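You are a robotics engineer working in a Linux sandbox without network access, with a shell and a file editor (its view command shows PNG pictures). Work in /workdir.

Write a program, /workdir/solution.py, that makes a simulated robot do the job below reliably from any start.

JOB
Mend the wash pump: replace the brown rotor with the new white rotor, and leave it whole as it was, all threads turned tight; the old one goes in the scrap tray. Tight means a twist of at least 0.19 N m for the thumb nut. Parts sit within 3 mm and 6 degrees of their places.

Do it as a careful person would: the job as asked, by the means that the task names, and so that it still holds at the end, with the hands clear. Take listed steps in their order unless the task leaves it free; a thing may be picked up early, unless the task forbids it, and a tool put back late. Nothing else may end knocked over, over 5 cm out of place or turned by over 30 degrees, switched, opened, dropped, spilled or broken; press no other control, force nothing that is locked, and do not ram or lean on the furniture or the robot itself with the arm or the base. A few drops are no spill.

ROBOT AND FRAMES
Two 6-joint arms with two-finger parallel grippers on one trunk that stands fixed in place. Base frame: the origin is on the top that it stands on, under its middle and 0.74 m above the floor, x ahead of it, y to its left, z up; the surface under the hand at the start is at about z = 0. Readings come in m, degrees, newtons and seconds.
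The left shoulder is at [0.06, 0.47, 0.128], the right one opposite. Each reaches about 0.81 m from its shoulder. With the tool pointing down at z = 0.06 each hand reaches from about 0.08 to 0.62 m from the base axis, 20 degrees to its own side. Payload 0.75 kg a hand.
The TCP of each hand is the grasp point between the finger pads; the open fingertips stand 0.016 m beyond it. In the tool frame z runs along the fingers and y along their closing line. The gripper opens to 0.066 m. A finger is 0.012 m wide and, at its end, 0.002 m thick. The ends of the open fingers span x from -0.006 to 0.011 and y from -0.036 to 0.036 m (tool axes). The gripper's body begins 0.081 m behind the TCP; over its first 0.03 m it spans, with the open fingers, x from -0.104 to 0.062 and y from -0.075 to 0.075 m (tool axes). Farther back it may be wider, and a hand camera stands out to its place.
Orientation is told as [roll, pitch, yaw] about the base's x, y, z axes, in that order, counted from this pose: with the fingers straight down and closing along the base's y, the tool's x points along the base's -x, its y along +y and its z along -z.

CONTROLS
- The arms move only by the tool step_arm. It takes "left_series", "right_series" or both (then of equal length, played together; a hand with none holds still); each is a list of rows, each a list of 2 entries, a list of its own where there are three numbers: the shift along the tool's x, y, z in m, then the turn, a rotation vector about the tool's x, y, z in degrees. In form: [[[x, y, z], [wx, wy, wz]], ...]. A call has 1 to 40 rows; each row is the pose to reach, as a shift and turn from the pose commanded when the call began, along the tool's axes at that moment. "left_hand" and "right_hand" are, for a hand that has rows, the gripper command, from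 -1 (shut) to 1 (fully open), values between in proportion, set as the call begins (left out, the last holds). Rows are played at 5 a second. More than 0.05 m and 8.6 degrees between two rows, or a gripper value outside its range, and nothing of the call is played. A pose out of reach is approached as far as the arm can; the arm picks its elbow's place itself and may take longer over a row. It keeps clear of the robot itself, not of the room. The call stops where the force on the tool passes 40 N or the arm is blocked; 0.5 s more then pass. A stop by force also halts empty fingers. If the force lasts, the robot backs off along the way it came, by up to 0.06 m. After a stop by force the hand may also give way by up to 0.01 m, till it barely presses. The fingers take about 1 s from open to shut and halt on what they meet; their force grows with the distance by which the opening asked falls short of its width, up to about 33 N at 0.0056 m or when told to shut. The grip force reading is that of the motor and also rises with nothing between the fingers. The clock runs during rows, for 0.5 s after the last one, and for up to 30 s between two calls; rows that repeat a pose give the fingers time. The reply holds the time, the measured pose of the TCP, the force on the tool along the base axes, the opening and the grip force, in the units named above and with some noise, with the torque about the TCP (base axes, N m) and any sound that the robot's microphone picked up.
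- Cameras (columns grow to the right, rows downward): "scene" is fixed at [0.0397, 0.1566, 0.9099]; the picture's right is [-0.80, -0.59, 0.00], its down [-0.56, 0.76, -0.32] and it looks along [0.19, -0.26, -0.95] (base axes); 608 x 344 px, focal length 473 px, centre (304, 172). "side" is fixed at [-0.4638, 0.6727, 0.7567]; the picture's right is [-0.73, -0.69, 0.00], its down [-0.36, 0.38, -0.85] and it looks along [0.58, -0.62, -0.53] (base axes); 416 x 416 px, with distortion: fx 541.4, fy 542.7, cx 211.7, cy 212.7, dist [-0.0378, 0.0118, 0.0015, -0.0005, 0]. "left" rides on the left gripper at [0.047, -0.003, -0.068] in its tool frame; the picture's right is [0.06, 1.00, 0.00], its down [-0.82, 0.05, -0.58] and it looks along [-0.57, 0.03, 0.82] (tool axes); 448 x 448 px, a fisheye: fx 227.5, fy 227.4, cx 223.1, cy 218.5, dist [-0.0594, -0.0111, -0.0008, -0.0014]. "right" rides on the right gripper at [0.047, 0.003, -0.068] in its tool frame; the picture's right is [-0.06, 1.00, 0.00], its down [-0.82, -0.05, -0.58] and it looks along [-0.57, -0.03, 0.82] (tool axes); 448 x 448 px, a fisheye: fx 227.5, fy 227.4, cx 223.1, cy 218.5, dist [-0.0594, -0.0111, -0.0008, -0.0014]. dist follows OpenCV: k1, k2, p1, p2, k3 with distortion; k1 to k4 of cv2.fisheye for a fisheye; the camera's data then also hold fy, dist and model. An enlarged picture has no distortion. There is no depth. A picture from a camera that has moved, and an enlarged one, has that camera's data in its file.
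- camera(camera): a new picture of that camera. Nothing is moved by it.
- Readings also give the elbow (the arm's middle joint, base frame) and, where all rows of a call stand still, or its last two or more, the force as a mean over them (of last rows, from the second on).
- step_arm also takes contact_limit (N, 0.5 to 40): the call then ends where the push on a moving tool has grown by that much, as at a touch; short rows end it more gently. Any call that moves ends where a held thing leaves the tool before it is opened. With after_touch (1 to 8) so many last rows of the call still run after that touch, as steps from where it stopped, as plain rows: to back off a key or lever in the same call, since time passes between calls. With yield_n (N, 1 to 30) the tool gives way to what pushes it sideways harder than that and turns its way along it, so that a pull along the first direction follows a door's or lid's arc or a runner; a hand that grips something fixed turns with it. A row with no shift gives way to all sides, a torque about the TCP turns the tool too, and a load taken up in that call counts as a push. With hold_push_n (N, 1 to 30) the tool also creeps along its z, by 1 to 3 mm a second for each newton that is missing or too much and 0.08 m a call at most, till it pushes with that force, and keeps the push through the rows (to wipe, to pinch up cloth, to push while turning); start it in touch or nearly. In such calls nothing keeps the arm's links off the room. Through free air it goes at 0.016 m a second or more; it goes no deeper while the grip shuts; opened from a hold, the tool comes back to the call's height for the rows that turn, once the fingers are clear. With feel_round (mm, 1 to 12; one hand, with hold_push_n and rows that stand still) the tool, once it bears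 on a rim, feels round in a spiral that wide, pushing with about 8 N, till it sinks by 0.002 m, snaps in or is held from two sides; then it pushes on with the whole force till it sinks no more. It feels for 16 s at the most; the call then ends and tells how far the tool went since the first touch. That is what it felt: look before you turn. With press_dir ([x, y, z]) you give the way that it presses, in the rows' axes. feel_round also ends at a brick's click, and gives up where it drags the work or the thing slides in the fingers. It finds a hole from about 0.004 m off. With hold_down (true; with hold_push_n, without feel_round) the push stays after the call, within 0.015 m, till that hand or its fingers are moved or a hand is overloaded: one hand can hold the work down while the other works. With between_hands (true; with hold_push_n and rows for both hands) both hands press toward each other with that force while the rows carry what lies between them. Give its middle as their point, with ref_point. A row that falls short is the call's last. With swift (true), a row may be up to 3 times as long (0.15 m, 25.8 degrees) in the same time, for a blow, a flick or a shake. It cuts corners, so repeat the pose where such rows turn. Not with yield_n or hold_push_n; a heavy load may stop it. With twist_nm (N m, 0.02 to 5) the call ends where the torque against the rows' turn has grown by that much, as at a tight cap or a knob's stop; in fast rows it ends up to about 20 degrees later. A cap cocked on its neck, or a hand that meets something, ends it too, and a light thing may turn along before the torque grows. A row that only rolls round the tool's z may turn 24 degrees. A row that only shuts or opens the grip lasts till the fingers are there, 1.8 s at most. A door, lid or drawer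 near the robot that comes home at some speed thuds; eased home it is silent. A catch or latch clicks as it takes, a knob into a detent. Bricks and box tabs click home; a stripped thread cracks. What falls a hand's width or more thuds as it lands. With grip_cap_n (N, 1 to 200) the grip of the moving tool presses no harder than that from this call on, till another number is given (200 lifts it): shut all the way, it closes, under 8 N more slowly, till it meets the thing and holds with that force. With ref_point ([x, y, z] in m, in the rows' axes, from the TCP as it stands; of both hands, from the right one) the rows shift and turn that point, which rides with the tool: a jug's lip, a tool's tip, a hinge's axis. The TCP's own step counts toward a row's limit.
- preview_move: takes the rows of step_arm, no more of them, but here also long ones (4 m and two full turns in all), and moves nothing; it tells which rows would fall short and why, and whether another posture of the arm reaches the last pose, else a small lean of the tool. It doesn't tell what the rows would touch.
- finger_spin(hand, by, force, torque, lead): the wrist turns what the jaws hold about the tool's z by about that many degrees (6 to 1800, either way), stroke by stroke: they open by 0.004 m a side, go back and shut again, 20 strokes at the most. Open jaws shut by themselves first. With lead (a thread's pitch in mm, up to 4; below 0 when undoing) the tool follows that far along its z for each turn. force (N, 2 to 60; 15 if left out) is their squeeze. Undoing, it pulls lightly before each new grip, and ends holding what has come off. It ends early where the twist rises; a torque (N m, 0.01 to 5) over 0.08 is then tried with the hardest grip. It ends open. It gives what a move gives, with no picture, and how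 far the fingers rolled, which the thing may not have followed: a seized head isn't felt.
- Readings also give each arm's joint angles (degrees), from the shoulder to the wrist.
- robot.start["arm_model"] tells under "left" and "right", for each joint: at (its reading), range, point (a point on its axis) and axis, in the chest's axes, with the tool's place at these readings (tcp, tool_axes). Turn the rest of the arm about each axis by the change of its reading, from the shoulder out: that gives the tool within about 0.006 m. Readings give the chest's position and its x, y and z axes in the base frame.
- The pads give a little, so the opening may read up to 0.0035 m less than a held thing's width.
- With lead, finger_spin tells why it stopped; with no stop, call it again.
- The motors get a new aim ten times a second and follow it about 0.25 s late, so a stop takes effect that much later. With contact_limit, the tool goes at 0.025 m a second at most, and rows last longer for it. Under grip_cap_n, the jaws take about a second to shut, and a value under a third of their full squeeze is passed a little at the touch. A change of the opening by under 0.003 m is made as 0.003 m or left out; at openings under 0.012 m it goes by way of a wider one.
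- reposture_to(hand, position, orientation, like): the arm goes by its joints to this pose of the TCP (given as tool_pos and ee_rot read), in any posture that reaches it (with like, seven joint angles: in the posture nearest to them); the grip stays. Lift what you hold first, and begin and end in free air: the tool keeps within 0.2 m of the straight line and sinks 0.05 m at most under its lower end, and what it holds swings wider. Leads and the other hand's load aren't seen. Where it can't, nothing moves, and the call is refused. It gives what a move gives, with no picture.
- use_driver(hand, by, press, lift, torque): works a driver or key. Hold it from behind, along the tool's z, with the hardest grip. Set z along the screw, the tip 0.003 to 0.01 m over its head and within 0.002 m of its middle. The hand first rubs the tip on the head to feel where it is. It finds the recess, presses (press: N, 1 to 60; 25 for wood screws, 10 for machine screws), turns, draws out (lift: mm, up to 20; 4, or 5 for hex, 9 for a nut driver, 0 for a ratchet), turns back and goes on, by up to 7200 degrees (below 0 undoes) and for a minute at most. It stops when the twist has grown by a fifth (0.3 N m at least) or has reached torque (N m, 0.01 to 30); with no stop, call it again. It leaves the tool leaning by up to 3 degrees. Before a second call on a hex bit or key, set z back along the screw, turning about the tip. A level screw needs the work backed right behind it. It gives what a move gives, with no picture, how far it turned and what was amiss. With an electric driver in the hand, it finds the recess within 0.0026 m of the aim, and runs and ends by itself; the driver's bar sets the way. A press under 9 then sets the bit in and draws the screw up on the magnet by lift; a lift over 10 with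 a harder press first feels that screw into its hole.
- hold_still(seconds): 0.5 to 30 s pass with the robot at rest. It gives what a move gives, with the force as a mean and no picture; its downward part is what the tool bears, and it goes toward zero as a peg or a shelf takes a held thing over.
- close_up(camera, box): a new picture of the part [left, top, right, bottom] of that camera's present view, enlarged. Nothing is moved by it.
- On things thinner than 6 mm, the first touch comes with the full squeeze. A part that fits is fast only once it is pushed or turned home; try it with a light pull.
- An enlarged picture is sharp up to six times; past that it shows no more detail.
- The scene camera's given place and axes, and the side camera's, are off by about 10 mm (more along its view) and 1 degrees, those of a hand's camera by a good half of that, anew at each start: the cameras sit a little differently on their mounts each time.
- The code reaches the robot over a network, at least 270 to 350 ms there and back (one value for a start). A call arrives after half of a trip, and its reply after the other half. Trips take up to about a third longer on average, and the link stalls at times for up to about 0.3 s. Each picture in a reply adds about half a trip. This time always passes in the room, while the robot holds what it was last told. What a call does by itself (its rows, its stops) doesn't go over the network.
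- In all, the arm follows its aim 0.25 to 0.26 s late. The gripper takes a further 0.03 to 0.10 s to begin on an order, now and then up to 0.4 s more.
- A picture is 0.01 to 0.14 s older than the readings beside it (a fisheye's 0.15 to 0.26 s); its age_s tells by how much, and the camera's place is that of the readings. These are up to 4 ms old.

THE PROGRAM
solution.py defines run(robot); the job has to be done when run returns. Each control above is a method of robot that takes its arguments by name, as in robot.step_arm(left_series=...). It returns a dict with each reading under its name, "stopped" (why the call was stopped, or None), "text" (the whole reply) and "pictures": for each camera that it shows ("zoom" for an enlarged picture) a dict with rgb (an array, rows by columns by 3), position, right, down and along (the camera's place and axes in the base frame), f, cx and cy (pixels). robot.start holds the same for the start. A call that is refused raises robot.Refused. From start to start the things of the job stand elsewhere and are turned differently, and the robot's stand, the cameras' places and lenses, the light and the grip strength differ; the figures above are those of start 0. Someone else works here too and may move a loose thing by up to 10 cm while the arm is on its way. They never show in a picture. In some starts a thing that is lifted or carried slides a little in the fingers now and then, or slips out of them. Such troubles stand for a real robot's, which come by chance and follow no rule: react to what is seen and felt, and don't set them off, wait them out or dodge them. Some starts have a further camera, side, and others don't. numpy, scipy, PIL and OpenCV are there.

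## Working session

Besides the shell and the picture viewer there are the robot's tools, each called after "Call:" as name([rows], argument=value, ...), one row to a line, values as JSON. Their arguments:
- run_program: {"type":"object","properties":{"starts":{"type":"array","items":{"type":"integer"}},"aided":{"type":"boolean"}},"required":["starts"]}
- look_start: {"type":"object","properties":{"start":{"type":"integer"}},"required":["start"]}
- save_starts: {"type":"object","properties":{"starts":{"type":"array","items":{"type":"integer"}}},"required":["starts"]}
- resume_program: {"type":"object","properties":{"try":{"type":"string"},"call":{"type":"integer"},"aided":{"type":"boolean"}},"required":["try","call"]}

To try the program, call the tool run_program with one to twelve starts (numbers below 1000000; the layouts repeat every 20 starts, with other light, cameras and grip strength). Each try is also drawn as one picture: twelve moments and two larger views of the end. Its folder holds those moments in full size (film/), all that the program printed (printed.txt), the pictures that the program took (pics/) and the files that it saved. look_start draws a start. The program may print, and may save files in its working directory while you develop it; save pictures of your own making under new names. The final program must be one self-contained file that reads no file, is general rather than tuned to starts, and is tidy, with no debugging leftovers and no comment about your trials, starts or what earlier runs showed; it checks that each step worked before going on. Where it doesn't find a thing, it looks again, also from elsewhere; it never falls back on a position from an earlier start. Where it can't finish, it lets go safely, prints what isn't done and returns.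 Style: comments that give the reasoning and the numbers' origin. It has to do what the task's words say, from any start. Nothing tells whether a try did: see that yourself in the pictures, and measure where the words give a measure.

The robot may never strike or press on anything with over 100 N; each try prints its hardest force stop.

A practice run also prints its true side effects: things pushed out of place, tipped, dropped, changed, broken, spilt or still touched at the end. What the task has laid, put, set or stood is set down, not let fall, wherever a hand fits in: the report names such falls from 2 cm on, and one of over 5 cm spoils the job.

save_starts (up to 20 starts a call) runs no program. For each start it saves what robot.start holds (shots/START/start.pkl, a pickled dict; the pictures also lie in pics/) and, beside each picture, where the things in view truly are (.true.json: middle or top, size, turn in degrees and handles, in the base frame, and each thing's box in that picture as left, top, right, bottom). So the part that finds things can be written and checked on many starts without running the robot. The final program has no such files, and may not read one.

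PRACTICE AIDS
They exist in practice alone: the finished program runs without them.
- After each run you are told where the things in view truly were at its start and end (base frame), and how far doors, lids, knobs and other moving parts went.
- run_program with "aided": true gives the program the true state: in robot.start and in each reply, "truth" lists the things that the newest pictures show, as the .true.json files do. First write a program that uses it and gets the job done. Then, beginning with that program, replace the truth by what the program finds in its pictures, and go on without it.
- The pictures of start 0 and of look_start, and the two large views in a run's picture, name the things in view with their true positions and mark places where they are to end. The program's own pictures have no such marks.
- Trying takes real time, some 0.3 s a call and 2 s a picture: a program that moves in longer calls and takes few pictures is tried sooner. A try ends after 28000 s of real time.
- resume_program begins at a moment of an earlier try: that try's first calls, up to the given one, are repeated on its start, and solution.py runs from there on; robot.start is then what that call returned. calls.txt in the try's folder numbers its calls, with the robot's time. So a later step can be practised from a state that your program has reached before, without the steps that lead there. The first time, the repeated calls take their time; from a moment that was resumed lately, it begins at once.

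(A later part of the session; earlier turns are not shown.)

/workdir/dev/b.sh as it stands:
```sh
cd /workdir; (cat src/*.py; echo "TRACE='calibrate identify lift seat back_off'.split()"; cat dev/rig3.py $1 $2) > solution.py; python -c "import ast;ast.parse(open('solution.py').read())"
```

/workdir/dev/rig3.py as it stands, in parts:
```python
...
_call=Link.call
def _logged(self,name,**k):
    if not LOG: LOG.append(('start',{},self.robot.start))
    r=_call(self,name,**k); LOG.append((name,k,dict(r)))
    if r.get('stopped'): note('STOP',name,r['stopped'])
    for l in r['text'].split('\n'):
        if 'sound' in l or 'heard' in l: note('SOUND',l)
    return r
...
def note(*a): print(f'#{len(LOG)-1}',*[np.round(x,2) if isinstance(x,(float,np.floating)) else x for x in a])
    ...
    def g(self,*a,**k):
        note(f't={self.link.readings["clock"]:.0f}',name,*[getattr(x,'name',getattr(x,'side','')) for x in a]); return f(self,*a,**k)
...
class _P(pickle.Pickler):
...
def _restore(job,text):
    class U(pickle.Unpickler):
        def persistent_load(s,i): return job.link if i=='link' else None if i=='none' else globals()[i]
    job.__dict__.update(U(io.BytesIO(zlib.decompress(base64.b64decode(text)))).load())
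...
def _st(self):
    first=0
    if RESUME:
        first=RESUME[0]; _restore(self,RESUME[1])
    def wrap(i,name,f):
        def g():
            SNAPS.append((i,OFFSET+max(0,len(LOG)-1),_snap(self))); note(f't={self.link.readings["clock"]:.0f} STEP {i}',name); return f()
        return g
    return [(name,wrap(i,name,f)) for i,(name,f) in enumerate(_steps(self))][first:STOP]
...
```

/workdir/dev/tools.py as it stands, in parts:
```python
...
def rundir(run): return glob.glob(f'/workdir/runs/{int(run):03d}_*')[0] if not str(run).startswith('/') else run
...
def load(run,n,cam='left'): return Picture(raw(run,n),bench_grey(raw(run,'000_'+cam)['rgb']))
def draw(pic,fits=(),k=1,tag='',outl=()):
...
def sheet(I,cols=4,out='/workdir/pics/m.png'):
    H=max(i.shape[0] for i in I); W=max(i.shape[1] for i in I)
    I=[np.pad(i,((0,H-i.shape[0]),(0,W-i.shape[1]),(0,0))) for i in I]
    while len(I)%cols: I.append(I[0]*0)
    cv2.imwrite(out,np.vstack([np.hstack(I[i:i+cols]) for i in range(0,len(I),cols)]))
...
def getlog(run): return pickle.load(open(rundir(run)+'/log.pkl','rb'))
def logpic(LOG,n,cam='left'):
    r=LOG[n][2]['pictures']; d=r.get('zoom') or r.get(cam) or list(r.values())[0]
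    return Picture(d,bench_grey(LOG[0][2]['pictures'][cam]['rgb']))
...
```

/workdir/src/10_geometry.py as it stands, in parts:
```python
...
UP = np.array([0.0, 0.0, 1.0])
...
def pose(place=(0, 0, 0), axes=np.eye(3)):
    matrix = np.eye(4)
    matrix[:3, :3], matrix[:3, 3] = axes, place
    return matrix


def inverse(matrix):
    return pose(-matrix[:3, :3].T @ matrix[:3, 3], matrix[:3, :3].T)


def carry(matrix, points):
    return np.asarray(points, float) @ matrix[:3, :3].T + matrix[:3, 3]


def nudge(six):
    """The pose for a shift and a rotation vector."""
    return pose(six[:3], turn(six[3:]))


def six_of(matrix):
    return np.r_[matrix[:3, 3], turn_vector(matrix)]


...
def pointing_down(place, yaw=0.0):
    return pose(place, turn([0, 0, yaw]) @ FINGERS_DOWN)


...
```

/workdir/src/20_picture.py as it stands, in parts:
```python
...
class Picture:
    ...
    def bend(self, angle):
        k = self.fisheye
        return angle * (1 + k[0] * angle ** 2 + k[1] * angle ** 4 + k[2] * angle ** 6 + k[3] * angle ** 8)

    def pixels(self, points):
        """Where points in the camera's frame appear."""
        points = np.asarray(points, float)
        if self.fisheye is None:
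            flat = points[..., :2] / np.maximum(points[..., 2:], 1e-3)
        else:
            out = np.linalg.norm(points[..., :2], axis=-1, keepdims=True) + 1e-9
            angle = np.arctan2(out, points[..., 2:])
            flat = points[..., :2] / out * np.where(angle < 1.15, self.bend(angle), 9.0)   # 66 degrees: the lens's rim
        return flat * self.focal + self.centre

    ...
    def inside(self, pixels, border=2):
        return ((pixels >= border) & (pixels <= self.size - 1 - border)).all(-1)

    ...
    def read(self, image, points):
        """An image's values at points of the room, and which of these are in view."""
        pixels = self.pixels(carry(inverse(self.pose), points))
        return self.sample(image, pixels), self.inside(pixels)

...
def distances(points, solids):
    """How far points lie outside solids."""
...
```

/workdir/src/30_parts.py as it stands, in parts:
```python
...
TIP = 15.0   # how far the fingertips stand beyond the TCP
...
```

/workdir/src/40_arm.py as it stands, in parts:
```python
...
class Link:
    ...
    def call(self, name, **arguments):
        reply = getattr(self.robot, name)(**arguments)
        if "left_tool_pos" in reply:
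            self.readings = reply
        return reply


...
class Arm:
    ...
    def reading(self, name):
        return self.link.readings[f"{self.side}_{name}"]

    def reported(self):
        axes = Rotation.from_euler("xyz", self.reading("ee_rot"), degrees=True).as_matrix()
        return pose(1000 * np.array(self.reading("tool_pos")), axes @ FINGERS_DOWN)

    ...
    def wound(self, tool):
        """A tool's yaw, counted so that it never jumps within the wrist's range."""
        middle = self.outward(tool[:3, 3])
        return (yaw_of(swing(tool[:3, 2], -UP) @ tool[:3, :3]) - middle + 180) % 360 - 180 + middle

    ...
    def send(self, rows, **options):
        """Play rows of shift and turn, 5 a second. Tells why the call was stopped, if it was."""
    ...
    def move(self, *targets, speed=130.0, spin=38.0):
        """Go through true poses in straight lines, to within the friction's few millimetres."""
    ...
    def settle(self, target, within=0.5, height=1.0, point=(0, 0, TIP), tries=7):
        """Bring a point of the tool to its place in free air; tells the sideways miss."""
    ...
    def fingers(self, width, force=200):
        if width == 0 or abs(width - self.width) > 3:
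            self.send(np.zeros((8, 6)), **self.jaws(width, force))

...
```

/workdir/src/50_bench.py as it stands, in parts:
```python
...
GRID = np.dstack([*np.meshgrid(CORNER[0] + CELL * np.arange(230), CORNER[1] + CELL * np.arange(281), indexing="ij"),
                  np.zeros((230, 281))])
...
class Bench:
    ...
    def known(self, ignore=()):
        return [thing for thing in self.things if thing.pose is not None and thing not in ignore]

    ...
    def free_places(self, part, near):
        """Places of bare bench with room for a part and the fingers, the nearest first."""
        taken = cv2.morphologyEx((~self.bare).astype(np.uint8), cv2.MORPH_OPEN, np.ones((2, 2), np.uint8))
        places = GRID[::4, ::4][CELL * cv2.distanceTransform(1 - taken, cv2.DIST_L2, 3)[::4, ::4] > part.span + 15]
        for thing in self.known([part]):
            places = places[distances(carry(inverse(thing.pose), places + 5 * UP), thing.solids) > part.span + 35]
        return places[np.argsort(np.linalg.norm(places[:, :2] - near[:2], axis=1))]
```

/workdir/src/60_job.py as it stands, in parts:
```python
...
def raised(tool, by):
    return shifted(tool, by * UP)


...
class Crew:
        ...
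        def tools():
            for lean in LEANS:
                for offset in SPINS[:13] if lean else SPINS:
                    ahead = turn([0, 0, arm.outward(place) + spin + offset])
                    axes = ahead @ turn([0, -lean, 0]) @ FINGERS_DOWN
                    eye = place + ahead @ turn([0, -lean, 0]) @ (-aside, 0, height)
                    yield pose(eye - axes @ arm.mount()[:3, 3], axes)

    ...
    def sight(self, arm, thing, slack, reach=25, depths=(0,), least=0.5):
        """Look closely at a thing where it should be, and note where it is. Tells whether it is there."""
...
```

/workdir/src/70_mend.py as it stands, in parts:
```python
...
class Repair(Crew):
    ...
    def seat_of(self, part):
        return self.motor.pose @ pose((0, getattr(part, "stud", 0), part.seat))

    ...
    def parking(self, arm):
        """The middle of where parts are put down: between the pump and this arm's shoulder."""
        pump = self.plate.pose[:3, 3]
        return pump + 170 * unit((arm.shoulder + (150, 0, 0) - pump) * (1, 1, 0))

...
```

```bash
cd /workdir && grep -n finger_spin -B1 runs/008_start1/calls.txt | head -30; python - <<'E'
exec(open('/workdir/dev/tools.py').read())
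try:
    LOG=getlog(8)
    for n,(name,k,r) in enumerate(LOG):
        if name=='finger_spin': print(n,k,r['text'].split('\n')[0:7],r['text'].split('\n')[-2:])
except Exception as e: print(e)
E
tail -30 runs/008_start1/printed.txt | cut -c1-250
```

```text
25-25 83.3 s close_up
26:26 166.1 s finger_spin
27-27 166.4 s close_up
28:28 235.3 s finger_spin
29-29 235.6 s close_up
30:30 312.7 s finger_spin
31-31 313.1 s close_up
32:32 385.0 s finger_spin
33-33 385.4 s close_up
34:34 461.3 s finger_spin
35-35 461.6 s close_up
36:36 528.3 s finger_spin
37-37 528.7 s close_up
38:38 598.8 s finger_spin
39-39 599.2 s close_up
40:40 672.4 s finger_spin
26 {'hand': 'left', 'by': -360, 'force': 15, 'lead': -1.5} ['clock: 166.1', 'left_tool_pos: [0.2164, 0.0784, 0.1169]', 'left_ee_rot: [2.4, 2.1, 89.2]', 'left_contact_force: [-1.7, 2.3, -1.6]', 'left_mean force: [-0.87, 2.37, -0.73]', 'left_torque: [-0.08, -0.01, 0.0]', 'left_width: 0.0656'] ['fingers rolled: -210.0', 'strokes: 7']
28 {'hand': 'left', 'by': -360, 'force': 15, 'lead': -1.5} ['clock: 235.3', 'left_tool_pos: [0.2164, 0.0807, 0.1154]', 'left_ee_rot: [3.6, 1.0, 109.9]', 'left_contact_force: [0.2, 0.5, -0.5]', 'left_mean force: [0.07, 0.17, -0.11]', 'left_torque: [-0.07, -0.01, 0.0]', 'left_width: 0.0659'] ['fingers rolled: -124.0', 'strokes: 3']
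30 {'hand': 'left', 'by': -360, 'force': 15, 'lead': -1.5} ['clock: 312.7', 'left_tool_pos: [0.2174, 0.0778, 0.1019]', 'left_ee_rot: [4.5, -0.2, 110.6]', 'left_contact_force: [-0.2, 1.9, -0.5]', 'left_mean force: [-0.76, 1.84, -0.3]', 'left_torque: [-0.07, -0.02, 0.04]', 'left_width: 0.0659'] ['fingers rolled: -341.0', 'strokes: 4']
32 {'hand': 'left', 'by': -360, 'force': 15, 'lead': -1.5} ['clock: 385.0', 'left_tool_pos: [0.2161, 0.0789, 0.104]', 'left_ee_rot: [5.2, -0.4, 110.9]', 'left_contact_force: [-0.8, 1.2, 0.8]', 'left_mean force: [-0.99, 1.92, -0.45]', 'left_torque: [-0.09, 0.0, -0.01]', 'left_width: 0.0659'] ['fingers rolled: -161.0', 'strokes: 3']
34 {'hand': 'left', 'by': -360, 'force': 15, 'lead': -1.5} ['clock: 461.3', 'left_tool_pos: [0.2165, 0.0764, 0.0975]', 'left_ee_rot: [6.0, -1.0, 111.5]', 'left_contact_force: [0.9, -1.4, 2.1]', 'left_mean force: [0.56, -1.15, 1.4]', 'left_torque: [0.06, 0.07, -0.11]', 'left_width: 0.0659'] ['fingers rolled: -33.0', 'strokes: 3']
36 {'hand': 'left', 'by': -360, 'force': 15, 'lead': -1.5} ['clock: 528.3', 'left_tool_pos: [0.2167, 0.0754, 0.0863]', 'left_ee_rot: [6.6, -1.4, 112.1]', 'left_contact_force: [-0.3, -1.2, 1.8]', 'left_mean force: [0.01, -0.34, 1.25]', 'left_torque: [0.1, 0.01, -0.03]', 'left_width: 0.0659'] ['fingers rolled: -64.0', 'strokes: 3']
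38 {'hand': 'left', 'by': -360, 'force': 15, 'lead': -1.5} ['clock: 598.8', 'left_tool_pos: [0.2195, 0.0778, 0.0776]', 'left_ee_rot: [6.1, -1.2, 112.4]', 'left_contact_force: [0.4, 1.0, 1.0]', 'left_mean force: [0.58, -0.4, 1.74]', 'left_torque: [-0.07, 0.0, -0.09]', 'left_width: 0.0656'] ['fingers rolled: -1.0', 'strokes: 2']
40 {'hand': 'left', 'by': -360, 'force': 15, 'lead': -1.5} ['clock: 672.4', 'left_tool_pos: [0.2143, 0.0793, 0.0598]', 'left_ee_rot: [7.1, -0.4, 87.6]', 'left_contact_force: [1.0, -0.5, -0.4]', 'left_mean force: [1.09, -0.86, -0.03]', 'left_torque: [-0.08, -0.05, -0.02]', 'left_width: 0.0659'] ['fingers rolled: -26.0', 'strokes: 2']
   truth thumb nut [([220.0, 82.0, 98.0], -161.0, 0), ([221.0, -22.0, 97.0], -90.0, 0)]
   truth pump motor [([206.0, 30.0, 55.0], -90.0, 0)]
   >> fingers rolled: -124.0 | strokes: 3
#28 spun t 235.3 tip [219.83  81.46  95.99] yaw 110.2 lean [-0.19 -0.15] aim-rep [ 0.33 -0.72  2.2 ] F [0.2, 0.5, -0.5] Tz 0.0 w 65.9 0.2
   truth thumb nut [([221.0, 81.0, 98.0], -39.0, 0), ([221.0, -23.0, 97.0], -90.0, 0)]
   truth pump motor [([206.0, 29.0, 55.0], -90.0, 0)]
   >> fingers rolled: -341.0 | strokes: 4
#30 spun t 312.7 tip [220.3   78.97  82.32] yaw 110.9 lean [-1.44  0.68] aim-rep [-0.67  2.18 15.7 ] F [-0.2, 1.9, -0.5] Tz 0.04 w 65.9 0.2
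   truth thumb nut [([221.0, 82.0, 99.0], -59.0, 0), ([221.0, -22.0, 97.0], -90.0, 0)]
   truth pump motor [([206.0, 30.0, 55.0], -90.0, 0)]
   >> fingers rolled: -161.0 | strokes: 3
#32 spun t 385.0 tip [218.82  80.16  84.31] yaw 111.3 lean [-2.17  0.63] aim-rep [ 0.63  1.08 13.6 ] F [-0.8, 1.2, 0.8] Tz -0.01 w 65.9 0.1
   truth thumb nut [([219.0, 82.0, 100.0], 104.0, 0), ([221.0, -22.0, 97.0], -89.0, 0)]
   truth pump motor [([205.0, 30.0, 55.0], -89.0, 0)]
   >> fingers rolled: -33.0 | strokes: 3
#34 spun t 461.3 tip [218.82  77.87  77.66] yaw 111.9 lean [-3.13  0.89] aim-rep [ 0.23  3.58 20.1 ] F [0.9, -1.4, 2.1] Tz -0.11 w 65.9 0.1
   truth thumb nut [([220.0, 81.0, 100.0], 135.0, 0), ([220.0, -23.0, 97.0], -90.0, 0)]
   truth pump motor [([206.0, 30.0, 55.0], -90.0, 0)]
   >> fingers rolled: -64.0 | strokes: 3
#36 spun t 528.3 tip [218.62  77.05  66.36] yaw 112.4 lean [-3.86  1.  ] aim-rep [ 0.03  4.58 31.3 ] F [-0.3, -1.2, 1.8] Tz -0.03 w 65.9 0.1
   truth thumb nut [([221.0, 82.0, 100.0], -162.0, 0), ([219.0, -22.0, 97.0], -91.0, 0)]
   truth pump motor [([206.0, 30.0, 55.0], -91.0, 0)]
   >> fingers rolled: -1.0 | strokes: 2
#38 spun t 598.8 tip [221.43  79.43  57.76] yaw 112.6 lean [-3.36  0.95] aim-rep [-2.77  2.18 40.  ] F [0.4, 1.0, 1.0] Tz -0.09 w 65.6 0.0
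   truth thumb nut [([221.0, 82.0, 100.0], -174.0, 0), ([220.0, -22.0, 97.0], -91.0, 0)]
   truth pump motor [([206.0, 30.0, 55.0], -91.0, 0)]
   >> fingers rolled: -26.0 | strokes: 2
#40 spun t 672.4 tip [215.95  81.61  40.06] yaw 87.7 lean [-4.3   2.87] aim-rep [ 2.43  0.68 57.8 ] F [1.0, -0.5, -0.4] Tz -0.02 w 65.9 0.0
   truth thumb nut [([220.0, 81.0, 100.0], -173.0, 0), ([220.0, -23.0, 97.0], -90.0, 0)]
   truth pump motor [([205.0, 29.0, 55.0], -90.0, 0)]
```

```bash
cd /workdir && cat > dev/res.py <<'E'
# res.py RUNDIR STEP [CALL] -> dev/resume.py ; prints the call number
import pickle,sys,base64,zlib
S,F=pickle.load(open(sys.argv[1]+'/snaps.pkl','rb')); i,call,text=[s for s in S if s[0]==int(sys.argv[2])][0]
F['pictures']={k:{**v,'rgb':v['rgb'][::4,::4]} for k,v in F['pictures'].items()}
pack=lambda o:f"pickle.loads(zlib.decompress(base64.b64decode('{base64.b64encode(zlib.compress(pickle.dumps(o))).decode()}')))"
since=[]
if len(sys.argv)>3:
    LOG=pickle.load(open(sys.argv[1]+'/log.pkl','rb')); off=S[0][1]
    since=[(k,{a:b for a,b in r.items() if a not in('pictures','text','truth','note')}) for name,k,r in LOG[call-off+1:int(sys.argv[3])-off+1] if name=='step_arm']; call=int(sys.argv[3])
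open('/workdir/dev/resume.py','w').write(f"\nRESUME=({i},'{text}')\nOFFSET={call}\nFIRST={pack(F)}\nSINCE={pack(since)}\n")
print('call',call)
E
python - <<'E'
f='/workdir/dev/rig3.py'; s=open(f).read()
s=s.replace('''_restore(self,RESUME[1])
''','''_restore(self,RESUME[1]); now=self.link.readings
        for k,r in SINCE:
            self.link.readings=r; arm=self.left if 'left_series' in k else self.right; row=k[arm.side+'_series'][-1]
            arm.aim=arm.reported() if r['stopped'] else arm.aim@nudge(np.r_[1000*np.array(row[0]),row[1]])
        self.link.readings=now
        if 'experiment' in globals(): return [('experiment',lambda:experiment(self))]
''')
s=s.replace("r=_call(self,name,**k); LOG.append((name,k,dict(r)))","t=time.time(); r=_call(self,name,**k); LOG.append((name,k,dict(r,real=time.time()-t)))")
s+='''
def true(name,near=None):
    for _,_,r in LOG[::-1]:
        t=r.get('truth')
        if t:
            T=[x for x in (t['things'] if isinstance(t,dict) else t) if name in x['name'] and 'centre' in x]
            if near is not None: T=[x for x in T if abs(1000*x['centre'][1]-near)<30]
            if T: return f"{np.rint(1000*np.array(T[0]['centre'])).astype(int)} y{T[0]['yaw']:.0f} t{T[0]['tilt']}"
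'''
open(f,'w').write(s)
E
cat > dev/x1.py <<'E'

def experiment(job):
    arm,nut=job.left,job.nuts[0]; nut.pose=raised(job.seat_of(nut),-5.7); job.housing.pose=job.seat_of(job.housing)
    job.sight(arm,nut,[1,1,2,.3,.3,1],0); c=nut.pose[:3,3]
    def state(tag):
        r=job.link.readings; loc=carry(inverse(arm.tool),c+5*UP)
        note(tag,f"yaw {arm.wound(arm.tool):.1f} lag {arm.wound(arm.aim)-arm.wound(arm.reported()):.1f} Tz {arm.reading('torque')[2]} w {arm.width:.1f} g {arm.reading('grip_force')} nut in tool {loc}",true('thumb',82),true('motor'))
    def take(yaw):
        arm.fingers(34); tool=pointing_down((c[0],c[1],92+TIP),yaw)@pose((-3,0,0)); arm.move(tool); arm.settle(tool,0.6,0.8); state('over'); arm.fingers(0,200); state('shut')
    def twist(by,pace,**o):
        n=int(np.ceil(abs(by)/pace)); rows=[six_of(pose((3,0,0))@nudge([0,0,0,0,0,-a])@pose((-3,0,0))) for a in np.linspace(0,by,n+1)[1:]]
        return arm.send(rows,**o)
    take(arm.wound(arm.tool))
    s=twist(-150,5,twist_nm=0.08); state('seat')
    for k in range(12):
        twist(-2,1); state('tight')
        if abs(carry(inverse(arm.tool),c+5*UP)[0]-3)>4.5 or abs(arm.reading('torque')[2])>0.6: break
    y=arm.wound(arm.tool); arm.fingers(34); state('open')
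    job.link.call('hold_still',seconds=10); state('later')
    take(y)
    for k in range(12):
        twist(2,1); state('undo')
    twist(30,3); state('undo')
    s=twist(-100,3,twist_nm=0.25); state('again'); job.link.call('hold_still',seconds=1); state('still')
    arm.fingers(34); state('open')
E
python dev/res.py runs/014_start6 9 494; sh dev/b.sh dev/resume.py dev/x1.py
```

```text
call 494
```

Call:
resume_program(try="014_start6", call=494, aided=true)

```text
start 6: the program ran to its end; ended at 1652 s after 45 calls; force stops 0; side effects: none; picture: runs/015_start6/film.png
truly, at the start (base frame, m): pump motor middle [0.206, 0.03, 0.055], turned -90.0 degrees; white rotor middle [0.332, -0.035, 0.023], turned -126.0 degrees; diffuser ring middle [0.22, 0.03, 0.071], turned -90.0 degrees; pump housing middle [0.236, 0.03, 0.086], turned -90.0 degrees; thumb nut middle [0.22, 0.082, 0.097], turned -90.0 degrees; thumb nut middle [0.22, -0.022, 0.097], turned -90.0 degrees; brown rotor middle [0.22, 0.03, 0.055], turned -90.0 degrees; scrap top [0.34, -0.218, 0.004], turned -90.0 degrees; scrap tray middle [0.34, -0.218, 0.015], turned -90.0 degrees; leaflet middle [0.523, 0.112, 0.133], turned -81.0 degrees
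truly, at the end (base frame, m): pump motor middle [0.206, 0.03, 0.055], turned -91.0 degrees; white rotor middle [0.22, 0.03, 0.055], turned -113.0 degrees; diffuser ring middle [0.221, 0.029, 0.071], turned -91.0 degrees; pump housing middle [0.237, 0.03, 0.086], turned -90.0 degrees; thumb nut middle [0.221, 0.082, 0.097], turned -65.0 degrees; thumb nut middle [0.169, 0.232, 0.007], turned 77.0 degrees; brown rotor middle [0.339, -0.216, 0.027], turned -120.0 degrees; scrap top [0.34, -0.218, 0.004], turned -90.0 degrees; leaflet middle [0.523, 0.112, 0.133], turned -81.0 degrees; scrap tray middle [0.34, -0.218, 0.015], turned -90.0 degrees
 w 34.3 g 0.1 nut in tool [ 3.57 -0.7  11.28] [221  82  97] y-70 t0 [206  30  55] y-91 t0
#28 over yaw -59.5 lag -0.6 Tz 0.01 w 34.3 g 0.0 nut in tool [ 2.77  0.25 11.5 ] [221  82  97] y-70 t0 [206  30  55] y-91 t0
#29 shut yaw -59.4 lag -0.7 Tz 0.15 w 23.4 g 33.5 nut in tool [ 2.75 -0.31 11.48] [220  82  97] y-70 t0 [205  30  55] y-91 t0
#30 undo yaw -58.1 lag 0.0 Tz -0.2 w 23.4 g 33.3 nut in tool [ 2.68 -0.12 11.52] [220  82  97] y-69 t0 [205  30  55] y-90 t0
#31 undo yaw -56.1 lag 0.0 Tz -0.24 w 23.4 g 33.1 nut in tool [ 2.53  0.52 11.59] [219  82  97] y-68 t0 [206  29  55] y-89 t0
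#32 undo yaw -54.5 lag 0.4 Tz -0.25 w 23.2 g 32.9 nut in tool [ 2.21  0.68 11.62] [219  82  97] y-68 t0 [206  30  55] y-89 t0
#33 undo yaw -52.7 lag 0.6 Tz -0.37 w 23.2 g 32.8 nut in tool [ 2.26  0.82 11.61] [219  82  97] y-67 t0 [206  30  55] y-89 t0
#34 undo yaw -50.6 lag 0.5 Tz -0.38 w 23.2 g 33.1 nut in tool [ 2.28  0.84 11.61] [219  82  97] y-66 t0 [206  30  55] y-89 t0
#35 undo yaw -48.5 lag 0.4 Tz -0.37 w 23.2 g 33.1 nut in tool [ 2.24  0.79 11.6 ] [219  82  97] y-64 t0 [206  30  55] y-89 t0
#36 undo yaw -46.6 lag 0.5 Tz -0.35 w 23.2 g 33.1 nut in tool [ 2.22  0.85 11.61] [219  82  97] y-62 t0 [206  30  55] y-89 t0
#37 undo yaw -44.5 lag 0.4 Tz -0.29 w 23.2 g 32.4 nut in tool [ 2.18  0.8  11.6 ] [219  82  97] y-60 t0 [206  30  55] y-89 t0
#38 undo yaw -42.3 lag 0.2 Tz -0.25 w 23.2 g 32.9 nut in tool [ 2.16  0.88 11.6 ] [219  82  97] y-58 t0 [206  30  55] y-89 t0
#39 undo yaw -40.6 lag 0.5 Tz -0.28 w 23.2 g 32.5 nut in tool [ 2.21  0.87 11.71] [219  82  97] y-56 t0 [206  30  55] y-89 t0
#40 undo yaw -38.5 lag 0.4 Tz -0.24 w 23.2 g 32.9 nut in tool [ 2.11  0.88 11.7 ] [219  82  97] y-54 t0 [206  30  55] y-89 t0
#41 undo yaw -36.4 lag 0.3 Tz -0.25 w 23.2 g 32.3 nut in tool [ 2.02  0.87 11.81] [219  82  97] y-52 t0 [206  30  55] y-89 t0
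#42 undo yaw -6.3 lag 0.2 Tz -0.11 w 23.2 g 32.8 nut in tool [ 1.57  0.56 11.89] [219  82  97] y-22 t0 [206  30  55] y-89 t0
#43 STOP step_arm stopped in row 17 (left hand): the torque grew by the amount asked; the commanded pose is now the measured one
#43 again yaw -51.8 lag 0.0 Tz -0.2 w 23.2 g 33.1 nut in tool [ 3.11 -0.83 11.68] [221  82  97] y-65 t0 [206  30  55] y-91 t0
#44 still yaw -51.5 lag -0.3 Tz -0.1 w 23.2 g 33.1 nut in tool [ 3.06 -0.73 11.68] [221  82  97] y-65 t0 [206  30  55] y-91 t0
#45 open yaw -51.4 lag -0.4 Tz -0.08 w 34.3 g 0.1 nut in tool [ 3.04 -0.73 11.78] [221  82  97] y-65 t0 [206  30  55] y-91 t0
real 187 cpu 2
```

```bash
cd /workdir; cat $(ls -d runs/* | tail -1)/printed.txt | head -30
```

```text
#8 over yaw 67.6 lag 0.0 Tz -0.01 w 33.6 g 0.1 nut in tool [ 3.41  0.65 11.65] [220  82  97] y55 t0 [205  31  55] y-90 t0
#9 shut yaw 67.7 lag -0.1 Tz 0.05 w 23.2 g 32.7 nut in tool [ 3.2   0.39 11.62] [220  82  97] y54 t0 [205  31  55] y-90 t0
#10 STOP step_arm stopped in row 22 (left hand): the torque grew by the amount asked; the commanded pose is now the measured one
#10 seat yaw -37.7 lag 0.0 Tz -0.17 w 23.2 g 33.1 nut in tool [ 3.25 -0.39 11.21] [220  83  97] y-51 t0 [205  31  55] y-90 t0
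#11 tight yaw -38.2 lag -1.5 Tz 0.24 w 23.2 g 32.8 nut in tool [ 3.38 -0.41 11.2 ] [220  83  97] y-51 t0 [205  31  55] y-90 t0
#12 tight yaw -40.3 lag -1.4 Tz 0.24 w 23.2 g 33.6 nut in tool [ 3.48 -0.37 11.1 ] [220  82  97] y-54 t0 [205  30  55] y-90 t0
#13 tight yaw -42.0 lag -1.7 Tz 0.27 w 23.2 g 32.9 nut in tool [ 3.53 -0.39 11.09] [220  82  97] y-55 t0 [205  30  55] y-90 t0
#14 tight yaw -43.7 lag -2.0 Tz 0.33 w 23.2 g 32.9 nut in tool [ 3.59 -0.43 11.19] [220  82  97] y-57 t0 [205  30  55] y-90 t0
#15 tight yaw -46.2 lag -1.5 Tz 0.36 w 23.2 g 32.8 nut in tool [ 3.49 -0.36 11.18] [220  82  97] y-59 t0 [205  30  55] y-90 t0
#16 tight yaw -47.9 lag -1.8 Tz 0.36 w 23.2 g 33.1 nut in tool [ 3.42 -0.4  11.29] [220  82  97] y-61 t0 [205  30  55] y-91 t0
#17 tight yaw -49.9 lag -1.9 Tz 0.4 w 23.2 g 33.3 nut in tool [ 3.77 -0.61 11.3 ] [220  82  97] y-63 t0 [205  30  55] y-91 t0
#18 tight yaw -52.2 lag -1.6 Tz 0.39 w 23.2 g 33.0 nut in tool [ 3.8  -0.69 11.28] [221  82  97] y-65 t0 [205  30  55] y-91 t0
#19 tight yaw -54.0 lag -1.8 Tz 0.4 w 23.4 g 33.1 nut in tool [ 3.84 -0.89 11.29] [221  82  97] y-66 t0 [205  30  55] y-91 t0
#20 tight yaw -56.0 lag -1.8 Tz 0.44 w 23.4 g 33.0 nut in tool [ 3.81 -1.03 11.29] [221  82  97] y-67 t0 [206  30  55] y-91 t0
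#21 tight yaw -57.4 lag -2.4 Tz 0.42 w 23.4 g 33.0 nut in tool [ 3.73 -1.04 11.29] [221  82  97] y-69 t0 [206  30  55] y-91 t0
#22 tight yaw -59.6 lag -2.2 Tz 0.5 w 23.4 g 33.0 nut in tool [ 3.86 -1.06 11.28] [221  82  97] y-70 t0 [206  30  55] y-91 t0
#23 open yaw -60.4 lag -1.4 Tz 0.12 w 34.3 g 0.1 nut in tool [ 3.55 -1.05 11.28] [221  82  97] y-70 t0 [206  30  55] y-91 t0
#24 later yaw -60.5 lag -1.3 Tz 0.08 w 34.3 g 0.1 nut in tool [ 3.57 -0.7  11.28] [221  82  97] y-70 t0 [206  30  55] y-91 t0
#28 over yaw -59.5 lag -0.6 Tz 0.01 w 34.3 g 0.0 nut in tool [ 2.77  0.25 11.5 ] [221  82  97] y-70 t0 [206  30  55] y-91 t0
#29 shut yaw -59.4 lag -0.7 Tz 0.15 w 23.4 g 33.5 nut in tool [ 2.75 -0.31 11.48] [220  82  97] y-70 t0 [205  30  55] y-91 t0
#30 undo yaw -58.1 lag 0.0 Tz -0.2 w 23.4 g 33.3 nut in tool [ 2.68 -0.12 11.52] [220  82  97] y-69 t0 [205  30  55] y-90 t0
#31 undo yaw -56.1 lag 0.0 Tz -0.24 w 23.4 g 33.1 nut in tool [ 2.53  0.52 11.59] [219  82  97] y-68 t0 [206  29  55] y-89 t0
#32 undo yaw -54.5 lag 0.4 Tz -0.25 w 23.2 g 32.9 nut in tool [ 2.21  0.68 11.62] [219  82  97] y-68 t0 [206  30  55] y-89 t0
#33 undo yaw -52.7 lag 0.6 Tz -0.37 w 23.2 g 32.8 nut in tool [ 2.26  0.82 11.61] [219  82  97] y-67 t0 [206  30  55] y-89 t0
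#34 undo yaw -50.6 lag 0.5 Tz -0.38 w 23.2 g 33.1 nut in tool [ 2.28  0.84 11.61] [219  82  97] y-66 t0 [206  30  55] y-89 t0
#35 undo yaw -48.5 lag 0.4 Tz -0.37 w 23.2 g 33.1 nut in tool [ 2.24  0.79 11.6 ] [219  82  97] y-64 t0 [206  30  55] y-89 t0
#36 undo yaw -46.6 lag 0.5 Tz -0.35 w 23.2 g 33.1 nut in tool [ 2.22  0.85 11.61] [219  82  97] y-62 t0 [206  30  55] y-89 t0
#37 undo yaw -44.5 lag 0.4 Tz -0.29 w 23.2 g 32.4 nut in tool [ 2.18  0.8  11.6 ] [219  82  97] y-60 t0 [206  30  55] y-89 t0
#38 undo yaw -42.3 lag 0.2 Tz -0.25 w 23.2 g 32.9 nut in tool [ 2.16  0.88 11.6 ] [219  82  97] y-58 t0 [206  30  55] y-89 t0
#39 undo yaw -40.6 lag 0.5 Tz -0.28 w 23.2 g 32.5 nut in tool [ 2.21  0.87 11.71] [219  82  97] y-56 t0 [206  30  55] y-89 t0
```

```bash
cd /workdir && cat > dev/job.py <<'E'
exec(open('/workdir/dev/tools.py').read())
import io,zlib,base64
from types import SimpleNamespace as NS
def restore(run,step):
    S,F=pickle.load(open(rundir(run)+'/snaps.pkl','rb')); i,call,text=[s for s in S if s[0]==step][0]
    LOG=getlog(run); job=Repair(NS(start=LOG[0][2]))
    class U(pickle.Unpickler):
        def persistent_load(s,i): return job.link if i=='link' else None if i=='none' else globals()[i]
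    job.__dict__.update(U(io.BytesIO(zlib.decompress(base64.b64decode(text)))).load())
    job.link.readings=[r for _,_,r in LOG[:call-S[0][1]+1] if 'left_tool_pos' in r][-1]
    return job,LOG
def benchmap(job,k=3):
    b=job.bench; im=np.zeros(b.bare.shape+(3,),np.uint8); im[b.bare]=(120,120,120); im[b.clutter]=(0,0,200); im[b.heights>0]=(0,140,255)
    for t in b.known():
        d=distances(carry(inverse(t.pose),GRID.reshape(-1,3)+[0,0,t.solids[0][5]+1]),t.solids).reshape(b.bare.shape); im[d<0]=(255,100,0)
    return cv2.resize(im[::-1,::-1],None,fx=k,fy=k,interpolation=cv2.INTER_NEAREST)
E
python - <<'E'
exec(open('/workdir/dev/job.py').read())
I=[]
for run in ('014_start9','014_start6'):
    job,LOG=restore('/workdir/runs/'+run,3); I.append(benchmap(job,2))
    b=LOG[0][2]['bench']; job.bench.bare,job.bench.clutter,job.bench.heights=b['bare'],b['clutter'],b['heights']; I.append(benchmap(job,2))
    pl=job.bench.free_places(job.housing,job.parking(job.left)); print(len(pl),pl[:3],job.parking(job.left))
    n=[n for n,(a,k,r) in enumerate(LOG) if a=='camera'][-1 if run[-1]=='9' else 9]; I.append(draw(logpic(LOG,n),tag=n))
sheet(I,3)
import collections
tot=collections.Counter(); cnt=collections.Counter(); last=0
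for name,k,r in LOG:
    if 'clock' in r:
        rows=len(k.get('left_series',k.get('right_series',[]))); key='shake' if rows==23 else 'jaws/roll' if 'grip_cap_n' in k else 'other'
        tot[key]+=r['clock']-last; cnt[key]+=1; last=r['clock']
print(tot,cnt,sum(n in('camera','close_up') for n,_,_ in LOG))
E
```

```text
0 [] [186.59 143.15   0.  ]
3 [[248. 272.   0.]
 [264. 272.   0.]
 [ 40. 160.   0.]] [197.95 173.95   0.  ]
Counter({'shake': 806.9000000000003, 'jaws/roll': 587.1999999999998, 'other': 524.3}) Counter({'other': 159, 'shake': 147, 'jaws/roll': 128}) 180
```

View /workdir/pics/m.png

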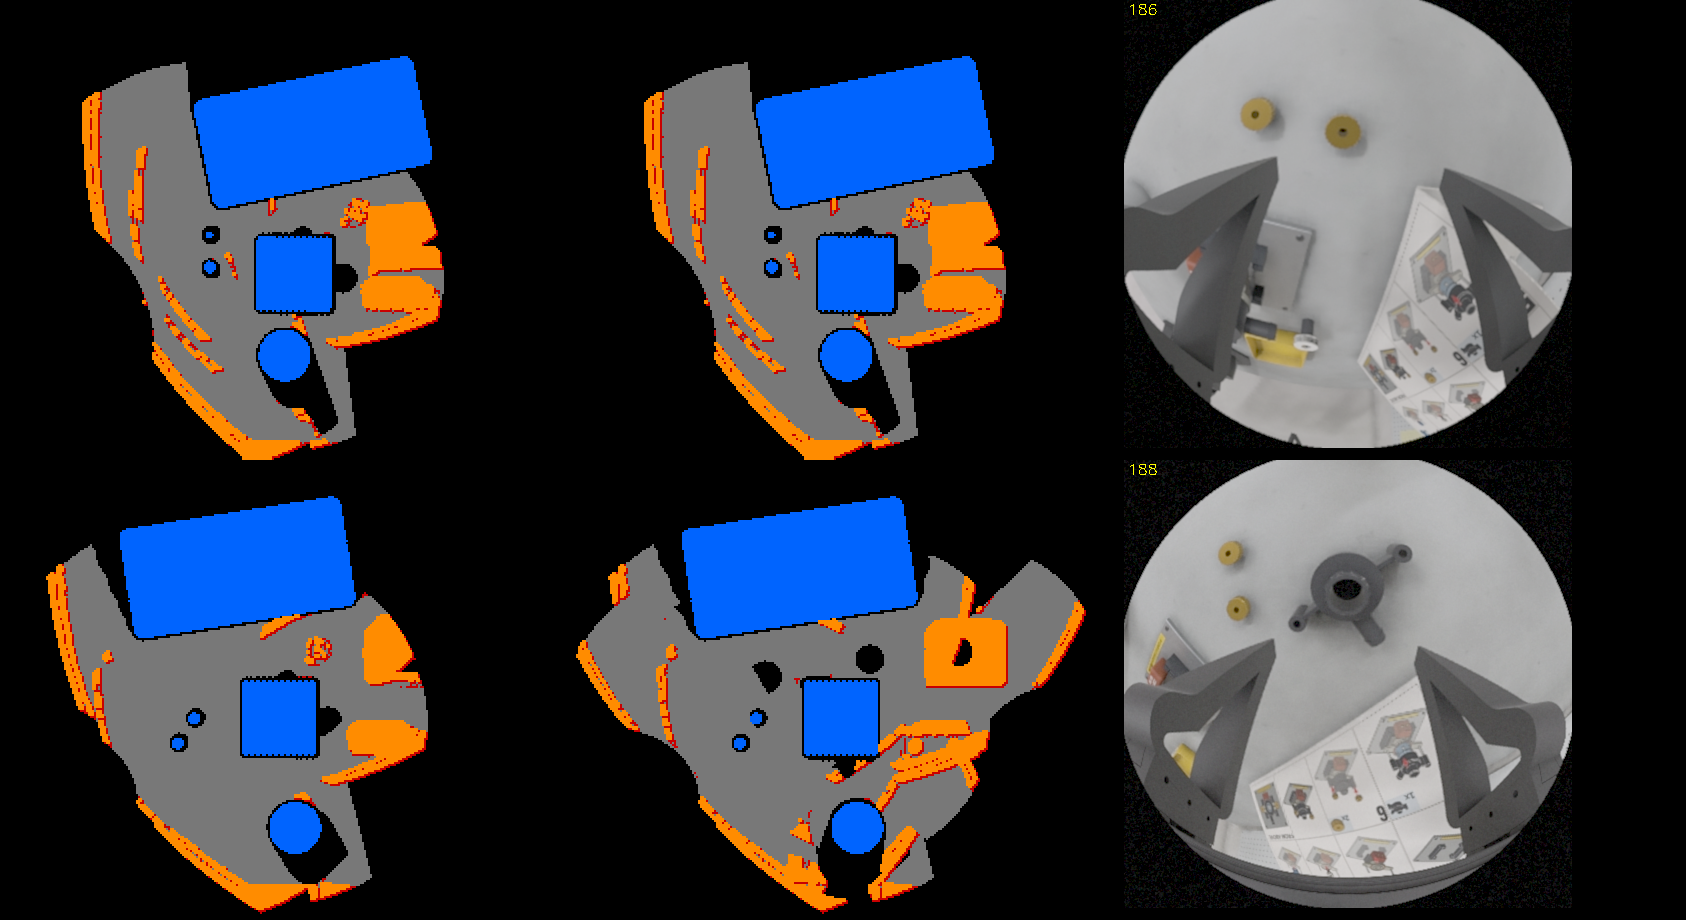

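```bash
cd /workdir && python - <<'E'
exec(open('/workdir/dev/tools.py').read())
for s in (0,3,7,12):
    st=pickle.load(open(f'/workdir/shots/{s}/start.pkl','rb'))
    for c in ('left','right'):
        d=st['pictures'][c]; g=cv2.GaussianBlur(d['rgb'].astype(np.float32).mean(2),(0,0),1)
        y,x=np.mgrid[:448,:448]; r=np.hypot(x-223.5,y-223.5); print(s,c,d['f'],d['cx'],d['cy'],[int(np.percentile(g[(r>a)&(r<a+2)],80)) for a in range(208,240,3)])
E
python - <<'E'
def sub(f,a,b,n=1):
    s=open(f).read(); assert s.count(a)>=1,(f,a); open(f,'w').write(s.replace(a,b) if n==0 else s.replace(a,b,n))
sub('/workdir/src/20_picture.py','''        return ((pixels >= border) & (pixels <= self.size - 1 - border)).all(-1)''','''        within = ((pixels >= border) & (pixels <= self.size - 1 - border)).all(-1)
        if self.fisheye is not None:   # its picture is round, and the rim's edge is no edge of a thing
            within &= np.linalg.norm(pixels - self.centre, axis=-1) < 0.47 * self.size[0]
        return within''')
sub('/workdir/src/20_picture.py','np.where(angle < 1.15, self.bend(angle), 9.0)   # 66 degrees: the lens\'s rim','np.where(angle < 1.3, self.bend(angle), 9.0)   # the formula folds back far out')
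E
```

```text
0 left 227.5 223.1 218.5 [145, 144, 143, 142, 143, 141, 136, 132, 87, 3, 0]
0 right 227.5 223.1 218.5 [151, 153, 155, 153, 154, 136, 126, 125, 81, 9, 1]
3 left 227.5 223.1 218.5 [171, 169, 159, 159, 158, 158, 161, 161, 102, 5, 0]
3 right 227.5 223.1 218.5 [155, 158, 157, 159, 161, 156, 142, 135, 102, 4, 1]
7 left 227.5 223.1 218.5 [145, 145, 145, 145, 146, 147, 145, 142, 103, 5, 1]
7 right 227.5 223.1 218.5 [142, 144, 142, 145, 146, 135, 126, 125, 101, 2, 0]
12 left 227.5 223.1 218.5 [157, 156, 155, 152, 152, 148, 145, 139, 94, 4, 0]
12 right 227.5 223.1 218.5 [145, 149, 153, 153, 153, 150, 144, 145, 121, 2, 0]
```

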